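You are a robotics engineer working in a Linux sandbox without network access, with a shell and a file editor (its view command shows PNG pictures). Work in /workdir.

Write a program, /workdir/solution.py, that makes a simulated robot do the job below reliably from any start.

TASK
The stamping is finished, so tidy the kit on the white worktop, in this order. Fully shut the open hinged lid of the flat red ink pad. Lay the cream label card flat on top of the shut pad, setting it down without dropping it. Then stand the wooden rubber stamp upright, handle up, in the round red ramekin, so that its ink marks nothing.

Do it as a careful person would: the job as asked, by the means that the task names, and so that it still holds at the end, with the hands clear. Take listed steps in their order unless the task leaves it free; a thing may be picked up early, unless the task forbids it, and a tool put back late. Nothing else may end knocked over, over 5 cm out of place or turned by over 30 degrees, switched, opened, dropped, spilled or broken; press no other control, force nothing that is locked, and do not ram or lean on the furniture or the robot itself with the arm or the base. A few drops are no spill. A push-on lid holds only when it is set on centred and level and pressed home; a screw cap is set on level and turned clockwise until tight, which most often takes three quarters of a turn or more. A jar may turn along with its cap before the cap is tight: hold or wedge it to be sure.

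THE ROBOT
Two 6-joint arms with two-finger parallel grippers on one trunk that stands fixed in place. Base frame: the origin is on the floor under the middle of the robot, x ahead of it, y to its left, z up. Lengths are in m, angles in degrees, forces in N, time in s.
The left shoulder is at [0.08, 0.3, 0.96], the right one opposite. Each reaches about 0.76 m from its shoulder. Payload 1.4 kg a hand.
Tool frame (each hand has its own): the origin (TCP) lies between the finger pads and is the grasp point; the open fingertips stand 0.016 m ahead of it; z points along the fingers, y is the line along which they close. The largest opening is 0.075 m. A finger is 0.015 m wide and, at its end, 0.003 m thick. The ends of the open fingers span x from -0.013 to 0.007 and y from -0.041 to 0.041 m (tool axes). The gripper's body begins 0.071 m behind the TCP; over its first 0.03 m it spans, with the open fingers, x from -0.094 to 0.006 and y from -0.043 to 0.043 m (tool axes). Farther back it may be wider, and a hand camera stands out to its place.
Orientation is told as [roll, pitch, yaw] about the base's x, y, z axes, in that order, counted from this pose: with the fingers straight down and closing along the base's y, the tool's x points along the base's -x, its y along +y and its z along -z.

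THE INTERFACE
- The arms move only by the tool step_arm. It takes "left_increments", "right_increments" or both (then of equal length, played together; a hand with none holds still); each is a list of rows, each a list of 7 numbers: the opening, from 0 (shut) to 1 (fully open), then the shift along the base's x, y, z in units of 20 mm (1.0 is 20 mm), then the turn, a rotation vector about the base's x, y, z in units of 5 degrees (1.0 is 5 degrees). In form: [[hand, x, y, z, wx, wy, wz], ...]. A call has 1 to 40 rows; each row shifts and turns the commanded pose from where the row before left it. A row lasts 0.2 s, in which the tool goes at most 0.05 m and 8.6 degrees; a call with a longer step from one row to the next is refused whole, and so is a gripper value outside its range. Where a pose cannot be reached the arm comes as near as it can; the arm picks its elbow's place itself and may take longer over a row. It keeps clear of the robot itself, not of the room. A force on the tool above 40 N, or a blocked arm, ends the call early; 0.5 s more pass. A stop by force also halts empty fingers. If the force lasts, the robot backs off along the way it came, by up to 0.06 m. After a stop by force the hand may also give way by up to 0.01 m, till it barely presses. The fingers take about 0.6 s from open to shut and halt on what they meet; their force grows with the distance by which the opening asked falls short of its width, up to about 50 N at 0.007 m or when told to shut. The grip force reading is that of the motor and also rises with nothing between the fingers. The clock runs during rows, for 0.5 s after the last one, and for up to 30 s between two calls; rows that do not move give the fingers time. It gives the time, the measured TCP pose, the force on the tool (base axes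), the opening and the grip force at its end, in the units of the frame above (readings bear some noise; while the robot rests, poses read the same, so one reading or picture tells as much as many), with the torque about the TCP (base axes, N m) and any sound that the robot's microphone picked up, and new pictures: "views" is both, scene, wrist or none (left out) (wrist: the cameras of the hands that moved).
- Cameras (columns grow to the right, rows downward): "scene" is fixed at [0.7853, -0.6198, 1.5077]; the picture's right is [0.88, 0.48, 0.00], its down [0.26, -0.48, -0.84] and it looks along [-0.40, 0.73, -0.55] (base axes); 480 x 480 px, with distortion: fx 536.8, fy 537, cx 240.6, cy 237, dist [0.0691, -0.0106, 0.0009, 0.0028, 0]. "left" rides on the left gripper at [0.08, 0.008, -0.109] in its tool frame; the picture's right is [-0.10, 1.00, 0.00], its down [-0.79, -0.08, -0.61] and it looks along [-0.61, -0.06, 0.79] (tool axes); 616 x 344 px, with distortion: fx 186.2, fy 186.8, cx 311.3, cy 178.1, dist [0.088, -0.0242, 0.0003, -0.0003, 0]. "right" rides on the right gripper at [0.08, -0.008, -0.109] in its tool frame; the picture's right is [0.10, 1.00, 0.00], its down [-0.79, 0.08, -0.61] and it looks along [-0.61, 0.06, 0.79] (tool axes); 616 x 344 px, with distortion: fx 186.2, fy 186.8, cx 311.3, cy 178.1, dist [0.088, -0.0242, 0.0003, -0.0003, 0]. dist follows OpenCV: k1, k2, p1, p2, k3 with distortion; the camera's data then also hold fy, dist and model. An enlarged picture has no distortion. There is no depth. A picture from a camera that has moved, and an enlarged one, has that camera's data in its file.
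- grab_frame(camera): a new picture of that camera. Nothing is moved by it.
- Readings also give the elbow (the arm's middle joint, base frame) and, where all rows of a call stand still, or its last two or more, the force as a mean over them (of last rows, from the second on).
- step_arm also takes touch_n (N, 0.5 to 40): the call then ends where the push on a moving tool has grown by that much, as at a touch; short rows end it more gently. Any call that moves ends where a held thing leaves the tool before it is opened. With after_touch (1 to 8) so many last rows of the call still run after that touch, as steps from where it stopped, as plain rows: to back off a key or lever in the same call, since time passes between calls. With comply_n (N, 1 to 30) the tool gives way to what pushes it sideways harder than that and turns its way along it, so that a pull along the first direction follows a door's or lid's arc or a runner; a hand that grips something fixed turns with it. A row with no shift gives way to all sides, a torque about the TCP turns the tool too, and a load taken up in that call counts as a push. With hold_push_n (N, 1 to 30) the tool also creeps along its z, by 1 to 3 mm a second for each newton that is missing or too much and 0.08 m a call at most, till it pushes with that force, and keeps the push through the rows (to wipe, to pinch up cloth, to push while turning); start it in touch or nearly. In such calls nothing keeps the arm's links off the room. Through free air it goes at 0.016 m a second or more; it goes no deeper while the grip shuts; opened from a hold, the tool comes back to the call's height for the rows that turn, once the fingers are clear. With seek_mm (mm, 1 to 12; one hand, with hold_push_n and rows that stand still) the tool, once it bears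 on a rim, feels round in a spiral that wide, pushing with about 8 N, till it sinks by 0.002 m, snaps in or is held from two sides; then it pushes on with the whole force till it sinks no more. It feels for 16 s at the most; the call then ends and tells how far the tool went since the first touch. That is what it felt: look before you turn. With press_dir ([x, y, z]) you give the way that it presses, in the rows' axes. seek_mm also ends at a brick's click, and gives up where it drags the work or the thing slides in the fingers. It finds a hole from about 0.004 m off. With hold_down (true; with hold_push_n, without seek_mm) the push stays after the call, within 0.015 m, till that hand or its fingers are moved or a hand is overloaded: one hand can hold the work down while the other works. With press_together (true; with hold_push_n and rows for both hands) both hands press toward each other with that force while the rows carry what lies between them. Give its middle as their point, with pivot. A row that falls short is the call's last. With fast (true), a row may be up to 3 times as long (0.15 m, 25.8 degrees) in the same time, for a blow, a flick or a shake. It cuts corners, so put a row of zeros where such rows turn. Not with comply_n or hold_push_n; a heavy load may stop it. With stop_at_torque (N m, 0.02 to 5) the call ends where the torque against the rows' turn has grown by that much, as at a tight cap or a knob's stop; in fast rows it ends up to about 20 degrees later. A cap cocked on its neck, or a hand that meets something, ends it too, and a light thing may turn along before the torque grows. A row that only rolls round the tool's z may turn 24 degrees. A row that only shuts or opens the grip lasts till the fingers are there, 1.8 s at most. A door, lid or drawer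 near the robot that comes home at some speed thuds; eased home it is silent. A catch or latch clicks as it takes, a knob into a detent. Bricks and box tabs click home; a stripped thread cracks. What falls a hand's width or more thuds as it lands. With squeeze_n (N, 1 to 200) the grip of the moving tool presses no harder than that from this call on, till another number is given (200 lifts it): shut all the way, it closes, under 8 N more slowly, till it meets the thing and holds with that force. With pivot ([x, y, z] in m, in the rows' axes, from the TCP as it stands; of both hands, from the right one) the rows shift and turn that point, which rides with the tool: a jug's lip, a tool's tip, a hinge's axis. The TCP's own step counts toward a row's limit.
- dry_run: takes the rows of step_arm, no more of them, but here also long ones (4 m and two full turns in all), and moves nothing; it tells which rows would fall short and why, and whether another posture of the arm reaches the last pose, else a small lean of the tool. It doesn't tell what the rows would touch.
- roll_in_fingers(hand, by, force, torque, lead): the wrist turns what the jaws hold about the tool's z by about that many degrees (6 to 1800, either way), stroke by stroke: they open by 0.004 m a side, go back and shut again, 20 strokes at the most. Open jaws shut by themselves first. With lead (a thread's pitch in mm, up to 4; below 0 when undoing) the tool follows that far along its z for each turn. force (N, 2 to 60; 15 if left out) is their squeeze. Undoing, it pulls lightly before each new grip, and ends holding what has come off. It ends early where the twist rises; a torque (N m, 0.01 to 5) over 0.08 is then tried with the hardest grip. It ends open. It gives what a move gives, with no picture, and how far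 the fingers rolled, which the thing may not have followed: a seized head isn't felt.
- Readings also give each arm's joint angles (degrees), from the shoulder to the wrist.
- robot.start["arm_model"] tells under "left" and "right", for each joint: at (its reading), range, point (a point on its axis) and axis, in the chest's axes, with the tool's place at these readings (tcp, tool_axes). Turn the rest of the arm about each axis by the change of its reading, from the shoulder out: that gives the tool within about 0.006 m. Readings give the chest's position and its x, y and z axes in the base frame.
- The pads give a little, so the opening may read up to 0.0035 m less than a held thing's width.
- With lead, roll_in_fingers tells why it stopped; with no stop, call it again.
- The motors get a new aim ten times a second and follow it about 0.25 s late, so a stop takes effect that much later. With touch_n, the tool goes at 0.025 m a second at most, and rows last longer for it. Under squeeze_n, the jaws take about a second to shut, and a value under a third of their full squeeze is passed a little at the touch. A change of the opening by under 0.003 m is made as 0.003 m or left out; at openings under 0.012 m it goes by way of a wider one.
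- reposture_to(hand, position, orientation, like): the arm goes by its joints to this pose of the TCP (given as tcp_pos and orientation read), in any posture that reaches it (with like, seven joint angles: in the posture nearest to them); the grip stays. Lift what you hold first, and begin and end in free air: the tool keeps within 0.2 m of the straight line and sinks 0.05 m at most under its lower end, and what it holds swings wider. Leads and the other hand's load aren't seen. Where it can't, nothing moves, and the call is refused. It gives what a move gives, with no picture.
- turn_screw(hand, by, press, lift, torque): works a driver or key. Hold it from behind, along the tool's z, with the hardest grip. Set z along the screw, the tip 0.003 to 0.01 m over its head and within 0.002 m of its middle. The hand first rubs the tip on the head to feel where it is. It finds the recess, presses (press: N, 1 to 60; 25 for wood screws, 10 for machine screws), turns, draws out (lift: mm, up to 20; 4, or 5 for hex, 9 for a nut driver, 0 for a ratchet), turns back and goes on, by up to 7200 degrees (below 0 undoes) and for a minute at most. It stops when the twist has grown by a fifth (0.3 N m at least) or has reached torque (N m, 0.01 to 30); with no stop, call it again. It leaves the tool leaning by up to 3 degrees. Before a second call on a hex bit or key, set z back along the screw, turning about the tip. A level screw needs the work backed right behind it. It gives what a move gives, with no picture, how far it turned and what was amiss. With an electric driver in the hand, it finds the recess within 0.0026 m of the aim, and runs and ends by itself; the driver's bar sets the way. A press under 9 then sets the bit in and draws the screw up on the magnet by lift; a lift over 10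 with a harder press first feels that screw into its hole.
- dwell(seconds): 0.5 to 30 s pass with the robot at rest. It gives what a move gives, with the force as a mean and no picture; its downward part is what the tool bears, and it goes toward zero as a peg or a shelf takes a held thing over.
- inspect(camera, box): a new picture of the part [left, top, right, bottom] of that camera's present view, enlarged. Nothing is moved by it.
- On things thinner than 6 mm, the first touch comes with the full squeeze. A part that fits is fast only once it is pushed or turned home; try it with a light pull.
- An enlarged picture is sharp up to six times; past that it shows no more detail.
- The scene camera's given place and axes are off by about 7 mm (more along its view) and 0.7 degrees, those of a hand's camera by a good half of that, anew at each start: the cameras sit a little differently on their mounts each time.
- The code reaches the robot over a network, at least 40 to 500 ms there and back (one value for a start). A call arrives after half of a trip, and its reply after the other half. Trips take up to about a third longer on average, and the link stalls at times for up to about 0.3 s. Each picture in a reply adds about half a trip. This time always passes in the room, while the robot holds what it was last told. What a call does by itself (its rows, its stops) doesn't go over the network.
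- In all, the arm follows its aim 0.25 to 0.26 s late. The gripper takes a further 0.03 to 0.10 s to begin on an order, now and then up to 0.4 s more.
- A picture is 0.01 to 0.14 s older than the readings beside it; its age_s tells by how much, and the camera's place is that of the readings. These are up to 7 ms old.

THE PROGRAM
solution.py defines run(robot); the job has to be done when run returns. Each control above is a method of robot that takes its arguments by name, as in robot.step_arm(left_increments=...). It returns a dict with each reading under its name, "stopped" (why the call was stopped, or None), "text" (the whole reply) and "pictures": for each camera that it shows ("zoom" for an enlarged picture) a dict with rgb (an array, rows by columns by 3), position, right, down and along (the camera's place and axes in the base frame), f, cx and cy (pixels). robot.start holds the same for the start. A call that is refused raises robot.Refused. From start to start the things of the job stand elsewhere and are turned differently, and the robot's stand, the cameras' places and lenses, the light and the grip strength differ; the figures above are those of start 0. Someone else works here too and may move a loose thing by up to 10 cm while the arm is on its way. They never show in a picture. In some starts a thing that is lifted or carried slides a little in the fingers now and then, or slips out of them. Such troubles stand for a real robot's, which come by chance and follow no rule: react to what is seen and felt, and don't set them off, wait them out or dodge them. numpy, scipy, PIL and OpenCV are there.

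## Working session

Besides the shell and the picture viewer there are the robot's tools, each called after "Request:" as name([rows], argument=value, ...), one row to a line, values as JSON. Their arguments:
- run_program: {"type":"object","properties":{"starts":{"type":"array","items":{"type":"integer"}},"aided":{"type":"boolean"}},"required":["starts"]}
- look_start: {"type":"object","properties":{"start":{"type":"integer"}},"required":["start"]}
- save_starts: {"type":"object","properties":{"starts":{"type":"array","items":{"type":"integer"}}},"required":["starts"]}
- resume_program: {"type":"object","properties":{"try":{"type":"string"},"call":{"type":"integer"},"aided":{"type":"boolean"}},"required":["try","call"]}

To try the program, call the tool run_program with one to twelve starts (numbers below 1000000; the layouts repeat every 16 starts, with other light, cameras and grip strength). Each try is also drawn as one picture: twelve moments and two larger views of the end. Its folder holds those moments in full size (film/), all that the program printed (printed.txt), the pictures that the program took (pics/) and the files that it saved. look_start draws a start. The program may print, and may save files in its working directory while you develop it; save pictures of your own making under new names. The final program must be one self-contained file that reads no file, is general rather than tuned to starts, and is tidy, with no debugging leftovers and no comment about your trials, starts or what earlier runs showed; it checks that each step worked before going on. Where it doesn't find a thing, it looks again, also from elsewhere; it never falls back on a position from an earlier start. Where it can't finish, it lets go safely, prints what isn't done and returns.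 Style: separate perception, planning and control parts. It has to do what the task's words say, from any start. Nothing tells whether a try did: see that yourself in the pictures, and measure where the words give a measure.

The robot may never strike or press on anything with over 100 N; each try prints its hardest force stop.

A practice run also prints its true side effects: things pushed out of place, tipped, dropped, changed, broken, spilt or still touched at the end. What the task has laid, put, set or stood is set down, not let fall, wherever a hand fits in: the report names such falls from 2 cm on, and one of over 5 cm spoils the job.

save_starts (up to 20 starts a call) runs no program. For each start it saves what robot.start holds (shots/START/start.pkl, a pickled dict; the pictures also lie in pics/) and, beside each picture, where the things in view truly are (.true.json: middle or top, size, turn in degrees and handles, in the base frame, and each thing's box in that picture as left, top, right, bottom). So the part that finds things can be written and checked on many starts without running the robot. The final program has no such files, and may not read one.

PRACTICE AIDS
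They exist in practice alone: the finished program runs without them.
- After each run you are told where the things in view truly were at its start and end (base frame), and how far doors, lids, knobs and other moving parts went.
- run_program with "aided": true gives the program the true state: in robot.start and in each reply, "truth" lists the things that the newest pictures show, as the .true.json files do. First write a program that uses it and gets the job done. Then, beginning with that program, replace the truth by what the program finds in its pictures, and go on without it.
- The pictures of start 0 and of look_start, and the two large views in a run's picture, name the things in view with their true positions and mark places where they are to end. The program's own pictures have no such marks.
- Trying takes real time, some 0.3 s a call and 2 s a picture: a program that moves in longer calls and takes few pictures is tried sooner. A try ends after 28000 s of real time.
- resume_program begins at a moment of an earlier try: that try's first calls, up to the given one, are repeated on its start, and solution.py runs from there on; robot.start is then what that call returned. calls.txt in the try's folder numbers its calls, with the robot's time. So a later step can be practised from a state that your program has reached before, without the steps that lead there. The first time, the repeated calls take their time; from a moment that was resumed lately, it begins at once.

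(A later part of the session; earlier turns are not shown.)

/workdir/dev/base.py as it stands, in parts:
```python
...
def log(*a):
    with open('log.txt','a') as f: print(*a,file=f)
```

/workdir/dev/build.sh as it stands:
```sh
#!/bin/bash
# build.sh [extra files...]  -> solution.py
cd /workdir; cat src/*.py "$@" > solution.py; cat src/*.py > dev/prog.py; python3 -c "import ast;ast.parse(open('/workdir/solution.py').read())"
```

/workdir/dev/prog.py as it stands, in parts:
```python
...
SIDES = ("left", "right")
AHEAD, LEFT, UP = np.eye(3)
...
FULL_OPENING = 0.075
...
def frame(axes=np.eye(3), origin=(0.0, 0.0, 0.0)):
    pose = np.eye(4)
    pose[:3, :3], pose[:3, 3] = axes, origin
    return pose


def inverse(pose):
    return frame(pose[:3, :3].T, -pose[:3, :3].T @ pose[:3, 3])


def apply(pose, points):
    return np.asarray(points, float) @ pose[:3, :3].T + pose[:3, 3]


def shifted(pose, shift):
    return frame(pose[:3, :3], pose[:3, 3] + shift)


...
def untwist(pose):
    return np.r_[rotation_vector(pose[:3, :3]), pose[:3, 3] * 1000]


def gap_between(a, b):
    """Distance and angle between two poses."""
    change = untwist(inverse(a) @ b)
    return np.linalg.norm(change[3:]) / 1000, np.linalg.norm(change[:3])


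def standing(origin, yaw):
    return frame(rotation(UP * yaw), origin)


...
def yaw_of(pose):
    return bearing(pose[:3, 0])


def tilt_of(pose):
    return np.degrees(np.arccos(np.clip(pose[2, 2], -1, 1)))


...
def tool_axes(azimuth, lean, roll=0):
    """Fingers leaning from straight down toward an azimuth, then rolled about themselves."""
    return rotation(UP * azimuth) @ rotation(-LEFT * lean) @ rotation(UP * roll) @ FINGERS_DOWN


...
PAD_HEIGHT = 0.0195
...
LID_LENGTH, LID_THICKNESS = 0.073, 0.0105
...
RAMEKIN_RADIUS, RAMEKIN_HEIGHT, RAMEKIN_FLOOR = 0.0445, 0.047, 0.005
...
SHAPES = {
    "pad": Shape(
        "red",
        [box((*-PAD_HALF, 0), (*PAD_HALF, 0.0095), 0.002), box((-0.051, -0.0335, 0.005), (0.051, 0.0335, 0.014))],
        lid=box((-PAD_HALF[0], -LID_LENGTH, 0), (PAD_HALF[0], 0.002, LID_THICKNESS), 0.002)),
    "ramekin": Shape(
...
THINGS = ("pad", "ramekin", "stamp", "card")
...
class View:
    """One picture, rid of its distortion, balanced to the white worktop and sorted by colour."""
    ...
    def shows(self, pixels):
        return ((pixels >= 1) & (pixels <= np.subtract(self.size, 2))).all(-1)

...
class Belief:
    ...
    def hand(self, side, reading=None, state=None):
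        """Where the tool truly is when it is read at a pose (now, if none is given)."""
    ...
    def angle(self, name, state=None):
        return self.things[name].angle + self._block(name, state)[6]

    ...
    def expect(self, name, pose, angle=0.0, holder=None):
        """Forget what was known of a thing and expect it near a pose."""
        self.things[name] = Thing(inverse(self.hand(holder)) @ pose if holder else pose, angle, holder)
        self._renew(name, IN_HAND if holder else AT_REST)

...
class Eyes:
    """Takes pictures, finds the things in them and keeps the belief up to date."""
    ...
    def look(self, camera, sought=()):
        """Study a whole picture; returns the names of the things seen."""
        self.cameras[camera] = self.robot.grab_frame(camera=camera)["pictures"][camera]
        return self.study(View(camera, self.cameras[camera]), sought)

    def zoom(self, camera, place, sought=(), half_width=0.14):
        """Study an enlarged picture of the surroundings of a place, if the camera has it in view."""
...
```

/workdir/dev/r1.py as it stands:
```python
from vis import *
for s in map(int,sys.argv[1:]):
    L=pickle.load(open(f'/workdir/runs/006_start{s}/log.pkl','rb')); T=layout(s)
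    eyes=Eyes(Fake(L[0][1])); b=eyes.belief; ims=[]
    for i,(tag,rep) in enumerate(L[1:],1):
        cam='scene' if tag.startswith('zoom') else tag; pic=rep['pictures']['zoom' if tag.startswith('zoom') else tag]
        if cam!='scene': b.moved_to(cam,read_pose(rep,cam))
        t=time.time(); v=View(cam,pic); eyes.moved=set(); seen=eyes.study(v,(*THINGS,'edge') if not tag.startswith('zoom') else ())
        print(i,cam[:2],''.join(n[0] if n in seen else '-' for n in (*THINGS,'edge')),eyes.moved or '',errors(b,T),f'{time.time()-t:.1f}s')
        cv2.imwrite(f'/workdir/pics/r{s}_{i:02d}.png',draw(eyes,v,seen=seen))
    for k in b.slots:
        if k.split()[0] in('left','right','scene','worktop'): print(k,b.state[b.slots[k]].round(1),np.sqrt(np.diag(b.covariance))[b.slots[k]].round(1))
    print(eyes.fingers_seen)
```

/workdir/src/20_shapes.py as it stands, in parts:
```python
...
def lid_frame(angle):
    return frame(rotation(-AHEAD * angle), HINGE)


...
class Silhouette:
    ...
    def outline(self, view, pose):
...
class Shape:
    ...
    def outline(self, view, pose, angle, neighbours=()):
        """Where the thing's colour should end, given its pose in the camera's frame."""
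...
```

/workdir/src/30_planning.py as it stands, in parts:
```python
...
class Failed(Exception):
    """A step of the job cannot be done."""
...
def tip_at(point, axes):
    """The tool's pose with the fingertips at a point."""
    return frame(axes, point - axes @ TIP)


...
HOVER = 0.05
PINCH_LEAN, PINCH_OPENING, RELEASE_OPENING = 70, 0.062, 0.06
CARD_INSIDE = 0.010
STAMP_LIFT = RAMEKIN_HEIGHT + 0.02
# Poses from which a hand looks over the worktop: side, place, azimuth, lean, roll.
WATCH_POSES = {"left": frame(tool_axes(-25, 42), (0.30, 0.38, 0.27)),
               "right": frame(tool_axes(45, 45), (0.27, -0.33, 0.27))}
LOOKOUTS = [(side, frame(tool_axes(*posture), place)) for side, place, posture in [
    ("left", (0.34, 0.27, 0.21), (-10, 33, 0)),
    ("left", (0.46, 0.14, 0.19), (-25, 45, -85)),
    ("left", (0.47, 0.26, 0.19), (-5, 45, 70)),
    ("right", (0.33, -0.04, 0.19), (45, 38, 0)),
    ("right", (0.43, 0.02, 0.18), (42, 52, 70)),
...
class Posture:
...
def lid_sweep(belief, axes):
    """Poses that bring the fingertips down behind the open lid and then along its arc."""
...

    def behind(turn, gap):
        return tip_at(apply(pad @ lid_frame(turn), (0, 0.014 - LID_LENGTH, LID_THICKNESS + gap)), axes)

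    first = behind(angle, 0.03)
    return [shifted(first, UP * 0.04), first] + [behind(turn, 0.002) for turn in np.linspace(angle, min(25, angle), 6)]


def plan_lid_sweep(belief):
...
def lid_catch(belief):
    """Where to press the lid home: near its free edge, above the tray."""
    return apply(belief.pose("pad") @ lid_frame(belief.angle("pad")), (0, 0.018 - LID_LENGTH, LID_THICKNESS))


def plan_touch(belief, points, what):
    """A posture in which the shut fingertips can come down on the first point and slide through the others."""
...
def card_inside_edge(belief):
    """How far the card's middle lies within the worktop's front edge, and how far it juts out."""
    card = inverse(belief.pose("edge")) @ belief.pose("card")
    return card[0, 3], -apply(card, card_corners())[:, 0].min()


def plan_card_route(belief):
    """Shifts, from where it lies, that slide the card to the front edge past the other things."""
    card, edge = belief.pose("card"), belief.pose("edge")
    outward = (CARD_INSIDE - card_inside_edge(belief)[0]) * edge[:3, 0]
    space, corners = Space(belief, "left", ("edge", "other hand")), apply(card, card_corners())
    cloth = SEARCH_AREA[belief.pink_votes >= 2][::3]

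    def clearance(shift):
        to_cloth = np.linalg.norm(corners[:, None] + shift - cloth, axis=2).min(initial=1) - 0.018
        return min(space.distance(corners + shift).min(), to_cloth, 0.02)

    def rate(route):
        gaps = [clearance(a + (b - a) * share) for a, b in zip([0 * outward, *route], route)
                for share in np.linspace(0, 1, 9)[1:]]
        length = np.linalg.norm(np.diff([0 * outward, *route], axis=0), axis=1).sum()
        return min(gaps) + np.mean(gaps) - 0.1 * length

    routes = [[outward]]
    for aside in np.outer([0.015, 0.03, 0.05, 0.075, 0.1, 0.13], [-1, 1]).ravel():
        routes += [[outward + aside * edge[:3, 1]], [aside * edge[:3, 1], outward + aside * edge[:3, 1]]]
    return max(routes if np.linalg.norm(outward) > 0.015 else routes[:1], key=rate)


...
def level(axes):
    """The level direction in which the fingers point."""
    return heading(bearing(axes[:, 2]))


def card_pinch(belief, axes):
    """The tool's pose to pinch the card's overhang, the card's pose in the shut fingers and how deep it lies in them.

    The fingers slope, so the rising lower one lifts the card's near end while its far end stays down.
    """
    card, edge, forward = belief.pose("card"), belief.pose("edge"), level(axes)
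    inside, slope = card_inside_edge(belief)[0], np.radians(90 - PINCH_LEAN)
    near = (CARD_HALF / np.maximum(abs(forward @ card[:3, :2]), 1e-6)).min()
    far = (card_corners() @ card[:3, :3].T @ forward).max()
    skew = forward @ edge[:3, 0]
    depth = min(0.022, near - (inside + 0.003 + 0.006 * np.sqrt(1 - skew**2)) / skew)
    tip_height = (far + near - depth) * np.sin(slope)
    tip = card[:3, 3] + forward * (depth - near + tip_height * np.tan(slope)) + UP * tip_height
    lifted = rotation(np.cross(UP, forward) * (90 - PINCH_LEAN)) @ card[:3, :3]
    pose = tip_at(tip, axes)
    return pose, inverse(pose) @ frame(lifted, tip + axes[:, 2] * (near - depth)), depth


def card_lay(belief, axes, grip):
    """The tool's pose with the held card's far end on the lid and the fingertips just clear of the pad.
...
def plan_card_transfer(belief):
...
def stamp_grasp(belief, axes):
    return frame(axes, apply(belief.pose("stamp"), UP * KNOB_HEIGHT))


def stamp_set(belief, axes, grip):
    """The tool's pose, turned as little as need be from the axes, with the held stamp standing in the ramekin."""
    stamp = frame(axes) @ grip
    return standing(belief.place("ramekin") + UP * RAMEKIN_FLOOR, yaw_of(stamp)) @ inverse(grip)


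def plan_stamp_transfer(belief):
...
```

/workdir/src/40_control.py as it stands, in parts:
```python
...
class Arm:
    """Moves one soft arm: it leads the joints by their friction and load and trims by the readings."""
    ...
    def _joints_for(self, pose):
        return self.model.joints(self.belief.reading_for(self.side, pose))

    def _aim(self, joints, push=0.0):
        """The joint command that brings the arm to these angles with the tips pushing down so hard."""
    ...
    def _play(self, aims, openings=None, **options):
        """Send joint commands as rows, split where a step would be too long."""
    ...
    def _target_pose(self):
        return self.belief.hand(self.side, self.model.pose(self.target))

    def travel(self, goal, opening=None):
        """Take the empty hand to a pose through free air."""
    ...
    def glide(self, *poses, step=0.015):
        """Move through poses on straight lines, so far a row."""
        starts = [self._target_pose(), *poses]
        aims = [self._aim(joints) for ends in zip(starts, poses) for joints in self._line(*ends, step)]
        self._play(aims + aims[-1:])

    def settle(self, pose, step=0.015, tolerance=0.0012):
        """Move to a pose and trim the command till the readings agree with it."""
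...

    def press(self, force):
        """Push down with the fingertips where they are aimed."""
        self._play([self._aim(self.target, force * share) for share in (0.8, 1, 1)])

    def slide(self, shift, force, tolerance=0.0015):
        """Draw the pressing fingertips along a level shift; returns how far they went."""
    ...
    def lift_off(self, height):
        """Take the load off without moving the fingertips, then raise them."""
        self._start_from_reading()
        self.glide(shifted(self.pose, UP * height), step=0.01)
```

```bash
cd /workdir/src
python3 - <<'E'
s=open('30_planning.py').read()
s=s.replace('''    def behind(turn, gap):
        return tip_at(apply(pad @ lid_frame(turn), (0, 0.014 - LID_LENGTH, LID_THICKNESS + gap)), axes)

    first = behind(angle, 0.03)
    return [shifted(first, UP * 0.04), first] + [behind(turn, 0.002) for turn in np.linspace(angle, min(25, angle), 6)]
''','''    def behind(turn, inward, gap):
        return tip_at(apply(pad @ lid_frame(turn), (0, inward - LID_LENGTH, LID_THICKNESS + gap)), axes)

    first = behind(angle, -0.006, 0.028)
    arc = [behind(turn, 0.014, 0.002) for turn in np.linspace(angle, min(30, angle - 10), 6)]
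    return [shifted(first, UP * 0.02 - axes[:, 2] * 0.03), first, *arc]
''')
s=s.replace('''    depth = min(0.022, near - (inside''','''    depth = min(0.02, near - 0.015, near - (inside''')
s=s.replace('''WATCH_POSES = {"left": frame(tool_axes(-25, 42), (0.30, 0.38, 0.27)),
               "right": frame(tool_axes(45, 45), (0.27, -0.33, 0.27))}''','''WATCH_POSES = {"left": frame(tool_axes(-8, 45), (0.31, 0.31, 0.27)),
               "right": frame(tool_axes(30, 47), (0.30, -0.20, 0.27))}''')
open('30_planning.py','w').write(s)
E
cat > 50_job.py <<'E'
# ======================================================================================
# The job
# ======================================================================================

ATTEMPTS = 4
PRESS_FORCES = (3, 6, 9, 12, 16, 20, 25, 30)
DRAG_FORCE = 3.5
STAMP_SQUEEZE = 30


class Job:
    def __init__(self, robot):
        self.eyes = Eyes(robot)
        self.belief = self.eyes.belief
        self.arms = {side: Arm(robot, self.belief, side) for side in SIDES}
        self.working = None

    # ---- looking

    def use(self, side):
        """Hand the work to one arm; the other withdraws to where it watches."""
        if self.working not in (None, side):
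            self.arms[self.working].travel(WATCH_POSES[self.working])
        self.working = side
        return self.arms[side]

    def survey(self):
        """Raise the hands and look until everything has been found."""
        for arm in self.arms.values():
            arm.glide(shifted(arm.pose, (-0.025, 0, 0.13)), step=0.03)
        for side, arm in self.arms.items():
            arm.travel(WATCH_POSES[side])
        everything = (*THINGS, "edge")
        for camera in ("scene", *SIDES):
            self.eyes.look(camera, everything)
        for count, (side, pose) in enumerate(LOOKOUTS, 1):
            self.use(side).travel(pose)
            self.eyes.look(side, everything)
            missing = [name for name in everything if name not in self.belief.things]
            if count >= 2 and not missing:
                return
        raise Failed("could not find: " + ", ".join(missing))

    def glance(self, *names):
        """Look at things with the working hand, and with the other cameras if it misses one."""
        place, seen = np.mean([self.belief.place(name) for name in names], axis=0), set()
        for camera in (self.working, "scene", SIDES[self.working == "left"]):
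            seen |= self.eyes.zoom(camera, place, names)
            if seen >= set(names):
                return True
        return False

    def find(self, *names):
        """Look at things until they are seen at rest, if need be from elsewhere with the empty hand."""
        lookouts = iter(LOOKOUTS)
        for _ in range(len(LOOKOUTS) + ATTEMPTS):
            self.eyes.moved.clear()
            if self.glance(*names):
                if not self.eyes.moved & set(names):
                    return
                self.arms[self.working].wait(1)
                continue
            side, pose = next(lookouts, (None, None))
            if side is None or any(self.belief.things[name].holder for name in THINGS):
                break
            self.use(side).travel(pose)
            self.eyes.look(side, names)
        raise Failed("lost sight of the " + " and the ".join(names))

    def approach(self, names, plan, hover, opening):
        """Plan, take the hand to the plan's hover pose and look, till the things are where the plan had them."""
        for _ in range(2 * ATTEMPTS):
            choice = plan()
            arm = self.use(choice.side)
            arm.travel(hover(choice), opening)
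            self.find(*names)
            distance, turn = gap_between(arm.pose, hover(choice))
            if self.working == choice.side and distance < 0.02 and turn < 10:
                return arm, choice
        raise Failed("the " + names[0] + " does not stay in one place")

    # ---- step 1: the lid

    def shut_pad(self):
        belief = self.belief
        for _ in range(2 * ATTEMPTS):
            if belief.angle("pad") > 20:
                self.tip_lid()
            elif self.press_lid():
                return
        raise Failed("the lid does not stay shut")

    def tip_lid(self):
        belief = self.belief
        arm, posture = self.approach(["pad"], lambda: plan_lid_sweep(belief),
                                     lambda posture: lid_sweep(belief, posture.axes)[0], 0)
        _, first, *arc = lid_sweep(belief, posture.axes)
        arm.glide(first)
        arm.glide(*arc, step=0.006)
        arm.glide(shifted(arc[-1], UP * 0.03))
        belief.expect("pad", belief.pose("pad"), 4)
        self.find("pad")

    def press_lid(self):
        """Press the lid harder and harder until its catch clicks; tells whether it is then shut."""
        belief = self.belief
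        arm, posture = self.approach(["pad"], lambda: plan_touch(belief, [lid_catch(belief)], "press the lid"),
                                     lambda posture: tip_at(lid_catch(belief) + UP * HOVER, posture.axes), 0)
        if belief.angle("pad") > 20:
            return False
        arm.settle(tip_at(lid_catch(belief) + UP * 0.005, posture.axes), tolerance=0.003)
        arm.sounds.clear()
        arm.glide(tip_at(lid_catch(belief) - UP * 0.002, posture.axes))
        for force in PRESS_FORCES:
            arm.press(force)
            clicked = any("click" in sound for sound in arm.sounds)
            if clicked:
                break
        arm.lift_off(HOVER)
        belief.expect("pad", belief.pose("pad"), 2)
        self.find("pad")
        return belief.angle("pad") < (3 if clicked else 1.5)

    # ---- step 2: the card

    def card_offset(self):
        """Where the card's middle lies from the middle of the lid, or None if it is not on the lid."""
        offset = self.belief.place("card") - self.belief.place("pad")
        return offset * (1, 1, 0) if offset[2] > PAD_HEIGHT / 2 else None

    def lay_card(self):
        belief = self.belief
        for _ in range(4 * ATTEMPTS):
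            offset = self.card_offset()
            if offset is not None:
                if np.linalg.norm(offset) < 0.006:
                    return
                self.drag_card(["card", "pad"], lambda: [-self.card_offset()])
            elif card_can_be_pinched(belief):
                self.carry_card()
            else:
                self.drag_card(["card"], lambda: plan_card_route(belief))
        raise Failed("the card does not come to lie on the pad")

    def drag_card(self, names, route):
        """Slide the card under the shut fingertips by the shifts that the route gives."""
        belief = self.belief

        def spot():
            return card_touch(belief, route()[-1])

        arm, posture = self.approach(
            names, lambda: plan_touch(belief, [spot()] + [spot() + shift for shift in route()], "slide the card"),
            lambda posture: tip_at(spot() + UP * HOVER, posture.axes), 0)
        shifts, start = route(), spot()
        arm.settle(tip_at(start + UP * 0.01, posture.axes), tolerance=0.003)
        arm.glide(tip_at(start + UP * 0.002, posture.axes), step=0.004)
        arm.press(DRAG_FORCE)
        gone = np.zeros(3)
        for shift in shifts:
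            gone += arm.slide(shift - gone, DRAG_FORCE)
        arm.lift_off(HOVER)
        belief.expect("card", shifted(belief.pose("card"), gone))
        self.find(*names)

    def carry_card(self):
        belief = self.belief

        def before(transfer):
            return shifted(card_pinch(belief, transfer.take)[0], UP * 0.07 - level(transfer.take) * 0.03)

        arm, transfer = self.approach(["card"], lambda: plan_card_transfer(belief), before, PINCH_OPENING)
        if not card_can_be_pinched(belief):
            return
        pinch, grip, _ = card_pinch(belief, transfer.take)
        arm.glide(shifted(pinch, -level(transfer.take) * 0.025))
        arm.settle(shifted(pinch, -level(transfer.take) * 0.008), step=0.008, tolerance=0.002)
        arm.settle(pinch, step=0.004)
        arm.grip(0, rows=8)
        belief.expect("card", arm.pose @ grip, holder=arm.side)

        def raised(pose):
            return shifted(pose, UP * (transfer.height - pose[2, 3]))

        arm.glide(raised(shifted(pinch, level(transfer.take) * 0.02)), step=0.008)
        for _ in range(ATTEMPTS):
            above = raised(card_lay(belief, transfer.put, belief.grip("card"))[0])
            if gap_between(arm.pose, above)[0] < 0.012:
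                break
            arm.glide(above)
            self.find("pad")
            self.eyes.zoom("scene", belief.place("card"), ["card"])
            self.eyes.zoom(SIDES[arm.side == "left"], belief.place("card"), ["card"])
        lay = card_lay(belief, transfer.put, belief.grip("card"))[0]
        arm.settle(shifted(lay, UP * 0.008), step=0.008, tolerance=0.002)
        arm.settle(lay, step=0.004)
        card = belief.pose("card")
        arm.lower_from_pinch(RELEASE_OPENING)
        away = shifted(arm.pose, -level(transfer.put) * 0.035)
        arm.glide(away, shifted(away, UP * 0.07), step=0.008)
        belief.expect("card", standing((*card[:2, 3], PAD_HEIGHT), yaw_of(card)))
        self.find("card", "pad")

    # ---- step 3: the stamp

    def stamp_is_home(self):
        stamp, ramekin = self.belief.pose("stamp"), self.belief.pose("ramekin")
        return np.linalg.norm(stamp[:3, 3] - ramekin[:3, 3]) < 0.02 and tilt_of(stamp) < 10

    def stand_stamp(self):
        for _ in range(ATTEMPTS):
            self.carry_stamp()
            if self.stamp_is_home():
                return
        raise Failed("the stamp does not come to stand in the ramekin")

    def carry_stamp(self):
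        belief = self.belief
        arm, transfer = self.approach(
            ["stamp"], lambda: plan_stamp_transfer(belief),
            lambda transfer: shifted(stamp_grasp(belief, transfer.take), -transfer.take[:, 2] * 0.065), FULL_OPENING)
        for back in (0.012, 0):
            arm.settle(shifted(stamp_grasp(belief, transfer.take), -transfer.take[:, 2] * back), step=0.01)
            self.find("stamp")
        arm.settle(stamp_grasp(belief, transfer.take))
        arm.grip(0.04)
        arm.grip(0, rows=4, squeeze_n=STAMP_SQUEEZE)
        belief.expect("stamp", belief.pose("stamp"), holder=arm.side)
        arm.glide(shifted(arm.pose, UP * STAMP_LIFT), step=0.008)
        for height in (STAMP_LIFT, RAMEKIN_HEIGHT + 0.003, RAMEKIN_HEIGHT - 0.002, 0.025, 0.008):
            arm.settle(shifted(stamp_set(belief, transfer.put, belief.grip("stamp")), UP * height), step=0.012)
            self.find("ramekin")
        arm.settle(stamp_set(belief, transfer.put, belief.grip("stamp")), step=0.003, tolerance=0.002)
        stamp = belief.pose("stamp")
        arm.grip(0.055, rows=4, squeeze_n=200)
        belief.expect("stamp", standing((*stamp[:2, 3], RAMEKIN_FLOOR), yaw_of(stamp)))
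        arm.glide(shifted(arm.pose, UP * 0.015 - arm.pose[:3, 2] * 0.06), step=0.01)
        self.find("stamp", "ramekin")

    def withdraw(self):
        if self.working:
            self.arms[self.working].travel(WATCH_POSES[self.working], FULL_OPENING)


def run(robot):
    job = Job(robot)
    steps = [("find the things", job.survey), ("shut the ink pad", job.shut_pad),
             ("lay the card on the pad", job.lay_card), ("stand the stamp in the ramekin", job.stand_stamp)]
    for done, (_, step) in enumerate(steps):
        try:
            step()
        except (Failed, Interrupted, robot.Refused) as reason:
            print(f"Not done: {'; '.join(words for words, _ in steps[done:])} ({reason}).")
            break
    else:
        print("Done: the pad is shut, the card lies on it and the stamp stands in the ramekin.")
    job.withdraw()
E
python3 - <<'E'
s=open('30_planning.py').read()
s=s.replace('''def plan_card_route(belief):''','''def card_can_be_pinched(belief):
    inside, overhang = card_inside_edge(belief)
    return inside < CARD_INSIDE + 0.0025 + max(0, (overhang + inside - 0.035) / 2)


def card_touch(belief, shift):
    """Where to press on the card so that what it lies on bears the finger before and after a shift."""
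    card = belief.place("card")
    if card[2] > PAD_HEIGHT / 2:
        return card + shift / max(np.linalg.norm(shift), 0.02) * 0.01
    return card + AHEAD * 0.008


def plan_card_route(belief):''')
open('30_planning.py','w').write(s)
s=open('40_control.py').read()
s=s.replace('''    def press(self, force):''','''    def wait(self, seconds):
        self._play([self._aim(self.target)] * int(seconds * 5))

    def lower_from_pinch(self, opening):
        """Open sloping fingers slowly while the hand advances, so that the lower one sinks straight down."""
        pose, openings = self._target_pose(), np.linspace(0, opening, 9)[[1, 2, 3, 4, 5, 6, 7, 8, 8]]
        advance = pose[:3, 2] * (1, 1, 0) * -pose[2, 2] / np.linalg.norm(pose[:2, 2]) / 2
        self._play([self._aim(self._joints_for(shifted(pose, advance * width))) for width in openings], openings)

    def press(self, force):''')
open('40_control.py','w').write(s)
E
cd ..
cat > dev/hook.py <<'E'


# ---- dev hook (never part of the final program)
import pickle, time, traceback
_LOG=[]; _T={}; _N={'pad':'ink pad','ramekin':'ramekin','stamp':'rubber stamp','card':'label card'}
def _log(*a):
    with open('log.txt','a') as f: print(*a,file=f)
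def _keep(*e):
    with open('log.pkl','ab') as f: pickle.dump(e,f)
class _Proxy:
    def __init__(s,r): s._r=r; s.start=r.start; s.Refused=r.Refused; s.n=0; s.t=0; _keep('start',{},r.start)
    def __getattr__(s,k):
        def call(**kw):
            rep=getattr(s._r,k)(**kw); s.n+=1; s.t=rep.get('time_s',s.t); _keep(k,kw,rep)
            for t in rep.get('truth',[]): _T[t['name']]=t
            if rep.get('heard') or rep.get('stopped'): _log('      !!',s.n,rep.get('heard'),rep.get('stopped'))
            return rep
        return call
def _truth():
    o=''
    for n,m in _N.items():
        if m in _T: t=_T[m]; o+=f" {n[:2]}({t['centre'][0]*1000:.0f},{t['centre'][1]*1000:.0f},{t['foot_top_z'][0]*1000-910:.0f},y{t['yaw']:.0f},t{t['tilt']:.0f})"
    if 'ink pad lid' in _T: o+=f" lid{_T['ink pad lid']['now']}"
    return o
def _est(b):
    o=''
    for n in THINGS:
        if n in b.things:
            p=b.pose(n); o+=f" {n[:2]}({p[0,3]*1000:.0f},{p[1,3]*1000:.0f},{p[2,3]*1000:.0f},y{yaw_of(p):.0f},t{tilt_of(p):.0f})"
    if 'pad' in b.things: o+=f" lid{b.angle('pad'):.1f}"
    if 'edge' in b.things: o+=f" e{b.place('edge')[0]*1000:.0f}"
    return o
def _wrap(cls,name,post):
    f=getattr(cls,name)
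    def g(self,*a,**k):
        r=f(self,*a,**k); post(self,r,a,k); return r
    setattr(cls,name,g)
_u=View._undistorted
def _und(self,p):
    r=_u(self,p); self.rgb=r[0].clip(0,255).astype(np.uint8); return r
View._undistorted=_und
_study=Eyes.study
def _studied(self,view,sought=()):
    b=self.belief; _keep('before',{'camera':view.camera,'sought':tuple(sought),'fingers':set(self.fingers_seen)},dict(state=b.state,cov=b.covariance,slots=b.slots,things={n:vars(t) for n,t in b.things.items()},readings=b.readings))
    seen=_study(self,view,sought); im=view.rgb[...,::-1].copy(); cam=b.camera(view.camera,view.given)
    for n in (*THINGS,'edge'):
        if n in b.things:
            l=SHAPES[n].outline(view,inverse(cam)@b.pose(n),b.angle(n))
            for u in l.pixels[view.shows(l.pixels)]: cv2.circle(im,(int(u[0]*16),int(u[1]*16)),10,(0,200,0) if n in seen else (255,0,0),-1,cv2.LINE_AA,4)
    cv2.imwrite(f'v{_P.n:03d}.jpg',im)
    _log(f"  v{_P.n:03d} {view.camera[:2]} saw {''.join(n[0] if n in seen else '-' for n in (*THINGS,'edge'))} want {''.join(n[0] for n in sought)} moved {''.join(n[0] for n in self.moved)} E{_est(b)}")
    return seen
Eyes.study=_studied
def _moved(name):
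    def post(self,r,a,k):
        e=untwist(inverse(self._target_pose())@self.pose); e=self.pose[:3,:3]@e[3:]
        _log(f"  {_P.n:4d} {_P.t:5.0f}s {self.side[0]} {name} tip{(self.tip*1000).round().astype(int).tolist()} err{e.round(1).tolist()} w{self.width*1000:.1f} T{_truth()}")
    return post
for _m in ('travel','glide','settle','grip','press','slide','lower_from_pinch'): _wrap(Arm,_m,_moved(_m))
def _announce(name):
    f=getattr(Job,name)
    def g(self,*a,**k):
        _log('==',name,_P.n); _P.marks.append(f'{name}@{_P.n}'); return f(self,*a,**k)
    setattr(Job,name,g)
for _m in [m for m in vars(Job) if m.split('_')[0] in('tip','press','drag','carry','right','turn')]: _announce(_m)
_run=run
def run(robot):
    global _P
    _P=_Proxy(robot); _P.marks=[]; t=time.time()
    try: _run(_P)
    except Exception: _log(traceback.format_exc()); print(traceback.format_exc()[-600:])
    print(' '.join(_P.marks),f'calls {_P.n} sim {_P.t:.0f}s real {time.time()-t:.0f}s')
E
dev/build.sh dev/hook.py; cd dev; python3 p1.py | cut -c1-200 | sed -n '1,2p;9,24p'
```

```text
left [  8. -20.  66.  89. -11. -11.] 12 cam [0.18 0.34 0.29] [ 0.97 -0.2  -0.13]
right [ 19. -20.  68.  86.   8.   8.] 16 cam [ 0.19 -0.27  0.29] [ 0.83  0.55 -0.1 ]
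 0 lid l az-19 l55 r0 | press l az-18 l50 r-60 | route [[-34, 0]] l az-34 l40 r0 | l az-15 l70 r-90 > l az10 l70 r-90 h0.065 d20 s13 ask-7 | l az-7 l55 r0 > l az-1 l55 r0 2.2s
 1 lid l az-24 l45 r0 | press l az-23 l50 r-60 | route [[-107, 0]] l az-27 l40 r0 | l az0 l70 r-90 > l az-30 l70 r-90 h0.065 d20 s11 ask16 | l az-4 l45 r0 > l az6 l45 r0 2.3s
 2 lid l az-23 l45 r0 | press l az-21 l40 r0 | route [[0, -30], [-117, -30]] l az-39 l40 r0 | r az0 l70 r90 > r az20 l70 r90 h0.065 d13 s12 ask-4 | l az10 l45 r0 > l az-1 l45 r0 2.7s
 3 lid l az-23 l45 r0 | press l az-22 l40 r0 | route [[-151, 0]] r az32 l40 r0 | r az0 l70 r90 > r az10 l70 r90 h0.065 d13 s11 ask-0 | l az8 l45 r0 > l az3 l45 r0 2.6s
 4 lid l az-26 l55 r0 | press l az-26 l50 r-60 | route [[-58, 0]] l az-42 l40 r0 | l az-30 l70 r-90 > l az20 l70 r-90 h0.065 d20 s17 ask-35 | l az13 l45 r0 > l az5 l45 r0 2.1s
 5 lid l az-15 l45 r0 | press l az-13 l40 r0 | route [[-163, 0]] l az-31 l40 r0 | r az0 l70 r90 > r az60 l70 r90 h0.065 d20 s20 ask-14 | l az0 l55 r0 > l az17 l55 r0 2.1s
 6 lid l az-19 l55 r60 | press l az-19 l40 r0 | route [[-154, 0]] r az32 l40 r0 | l az15 l70 r-90 > l az-10 l70 r-90 h0.065 d13 s10 ask1 | l az-2 l55 r0 > l az-2 l55 r0 2.0s
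 7 lid l az-29 l55 r0 | press l az-31 l40 r0 | route [[-40, 0]] l az-33 l40 r0 | r az30 l70 r90 > r az-20 l70 r90 h0.065 d20 s21 ask34 | l az4 l45 r0 > l az2 l45 r0 2.8s
 8 lid l az4 l45 r0 | press l az2 l40 r0 | route [[-121, 0]] l az-29 l40 r0 | l az0 l70 r-90 > l az60 l70 r-90 h0.065 d14 s9 ask-2 | l az32 l45 r0 > l az24 l45 r0 2.0s
 9 lid l az4 l45 r0 | press l az7 l40 r0 | route [[-148, 0]] l az-39 l40 r0 | l az0 l70 r-90 > l az-10 l70 r-90 h0.065 d20 s20 ask36 | l az-18 l45 r0 > l az1 l45 r0 2.2s
10 lid l az-16 l45 r-60 | press l az-18 l40 r-60 | route [[-47, 0]] l az-34 l40 r0 | l az15 l70 r-90 > l az0 l70 r-90 h0.065 d20 s20 ask29 | l az-17 l45 r0 > l az12 l45 r0 1.9s
11 lid l az-27 l45 r0 | press l az-27 l40 r0 | route [[-161, 0]] r az32 l40 r0 | r az0 l70 r90 > r az60 l70 r90 h0.065 d20 s21 ask-42 | l az-4 l55 r0 > l az-3 l55 r0 2.1s
12 lid r az26 l55 r0 | press r az27 l40 r-60 | route [[-61, 0]] l az-41 l40 r0 | l az-30 l70 r-90 > l az10 l70 r-90 h0.065 d20 s18 ask-52 | l az7 l55 r0 > l az-9 l55 r0 2.1s
13 lid l az-15 l45 r0 | press l az-18 l40 r0 | route [[-185, -15]] l az-30 l30 r0 | r az0 l70 r90 > r az60 l70 r90 h0.065 d17 s7 ask4 | l az13 l45 r0 > l az3 l45 r0 1.9s
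14 lid l az-23 l55 r0 | press l az-21 l40 r-60 | route [[-151, 0]] r az32 l40 r0 | l az0 l70 r-90 > l az-20 l70 r-90 h0.065 d20 s18 ask24 | l az1 l45 r0 > l az-8 l45 r0 1.9s
15 lid l az-19 l45 r0 | press l az-19 l40 r0 | route [[-71, 0]] l az-44 l40 r0 | l az0 l70 r-90 > l az-30 l70 r-90 h0.065 d13 s10 ask-0 | l az6 l55 r0 > l az-1 l55 r0 2.2s
```

Request:
run_program(starts=[5,7], aided=true)

```text
start 5: the program ran to its end; ended at 213 s after 141 calls; force stops 0; side effects: none; picture: runs/009_start5/film.png
truly, at the start (base frame, m): ink pad lid middle [0.552, 0.142, 0.955], turned to 92.2 degrees (shut 0.0, open 180.0); label card middle [0.553, 0.048, 0.911], turned 146.0 degrees; ink pad middle [0.526, 0.176, 0.917], turned -142.0 degrees; rubber stamp middle [0.63, 0.303, 0.949], turned 116.0 degrees; ramekin middle [0.48, 0.432, 0.933], turned -123.0 degrees; sponge middle [0.54, -0.395, 0.926]; dish cloth middle [0.536, -0.181, 0.911], its own corners [[0.381, -0.022, 0.911], [0.378, -0.325, 0.911], [0.682, -0.333, 0.911], [0.684, -0.031, 0.911]], 100% lying open; top drawer middle [0.624, 0.117, 0.786], slid to 0.0 (shut 0.0, open 0.475); second drawer middle [0.624, 0.117, 0.641], slid to 0.0 (shut 0.0, open 0.475)
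truly, at the end (base frame, m): ink pad lid middle [0.538, 0.164, 0.925], turned to 0.0 degrees (shut 0.0, open 180.0); label card middle [0.511, 0.137, 0.928], turned -147.0 degrees; ink pad middle [0.539, 0.163, 0.917], turned -143.0 degrees; rubber stamp middle [0.63, 0.303, 0.949], turned 116.0 degrees; ramekin middle [0.48, 0.432, 0.933], turned -123.0 degrees; dish cloth middle [0.536, -0.181, 0.911], its own corners [[0.381, -0.022, 0.911], [0.378, -0.325, 0.911], [0.682, -0.333, 0.911], [0.684, -0.031, 0.911]], 100% lying open; sponge middle [0.54, -0.395, 0.926]
truly, parts that move: ink pad lid turns from 0 (shut) to 180 (open) degrees: 92.2 at the start, -0 to 92.2 on the way, 0 at the end; top drawer slides from 0 (shut) to 475 (open) mm: 0 at the start, 0 to 0 on the way, 0 at the end; second drawer slides from 0 (shut) to 475 (open) mm: 0 at the start, 0 to 0 on the way, 0 at the end; kettle switch turns from 0 (shut) to 14 (open) degrees: 0 at the start, 0 to 0 on the way, 0 at the end
Not done: lay the card on the pad; stand the stamp in the ramekin (lost sight of the card and the pad).
tip_lid@11 press_lid@17 drag_card@24 drag_card@38 carry_card@48 drag_card@116 calls 141 sim 213s real 290s

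start 7: the program ran to its end; ended at 578 s after 358 calls; force stops 0; side effects: ink pad was pushed out of place; picture: runs/009_start7/film.png
truly, at the start (base frame, m): ink pad lid middle [0.587, 0.028, 0.955], turned to 92.2 degrees (shut 0.0, open 180.0); label card middle [0.43, 0.076, 0.911], turned -2.0 degrees; ink pad middle [0.544, 0.027, 0.917], turned -88.0 degrees; rubber stamp middle [0.476, 0.328, 0.949], turned 157.0 degrees; ramekin middle [0.614, 0.323, 0.933], turned 31.0 degrees; dish cloth middle [0.536, -0.231, 0.911], its own corners [[0.381, -0.072, 0.911], [0.378, -0.375, 0.911], [0.682, -0.383, 0.911], [0.684, -0.081, 0.911]], 100% lying open; sponge middle [0.54, -0.445, 0.926]; top drawer middle [0.624, 0.067, 0.786], slid to 0.0 (shut 0.0, open 0.475)
truly, at the end (base frame, m): ink pad lid middle [0.488, -0.084, 0.925], turned to -0.0 degrees (shut 0.0, open 180.0); label card middle [0.496, -0.076, 0.928], turned -67.0 degrees; ink pad middle [0.489, -0.084, 0.917], turned -75.0 degrees; rubber stamp middle [0.476, 0.328, 0.949], turned 157.0 degrees; ramekin middle [0.614, 0.323, 0.933], turned 31.0 degrees; dish cloth middle [0.535, -0.236, 0.913], its own corners [[0.41, -0.077, 0.911], [0.378, -0.375, 0.911], [0.682, -0.383, 0.911], [0.663, -0.084, 0.911]], 91% lying open; sponge middle [0.54, -0.445, 0.926]
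truly, parts that move: ink pad lid turns from 0 (shut) to 180 (open) degrees: 92.2 at the start, -0 to 92.2 on the way, -0 at the end; top drawer slides from 0 (shut) to 475 (open) mm: 0 at the start, 0 to 0 on the way, 0 at the end; kettle switch turns from 0 (shut) to 14 (open) degrees: 0 at the start, 0 to 0 on the way, 0 at the end; second drawer slides from 0 (shut) to 475 (open) mm: 0 at the start, 0 to 0 on the way, 0 at the end; kettle lid turns from 0 (shut) to 82 (open) degrees: -0 at the start, -0 to -0 on the way, -0 at the end
Not done: lay the card on the pad; stand the stamp in the ramekin (the card does not come to lie on the pad).
tip_lid@11 press_lid@18 drag_card@26 drag_card@35 carry_card@44 drag_card@77 drag_card@102 drag_card@122 drag_card@143 drag_card@154 drag_card@169 drag_card@180 drag_card@191 drag_card@202 drag_card@213 drag_card@236 drag_card@250 drag_card@273 calls 358 sim 578s real 882s
```

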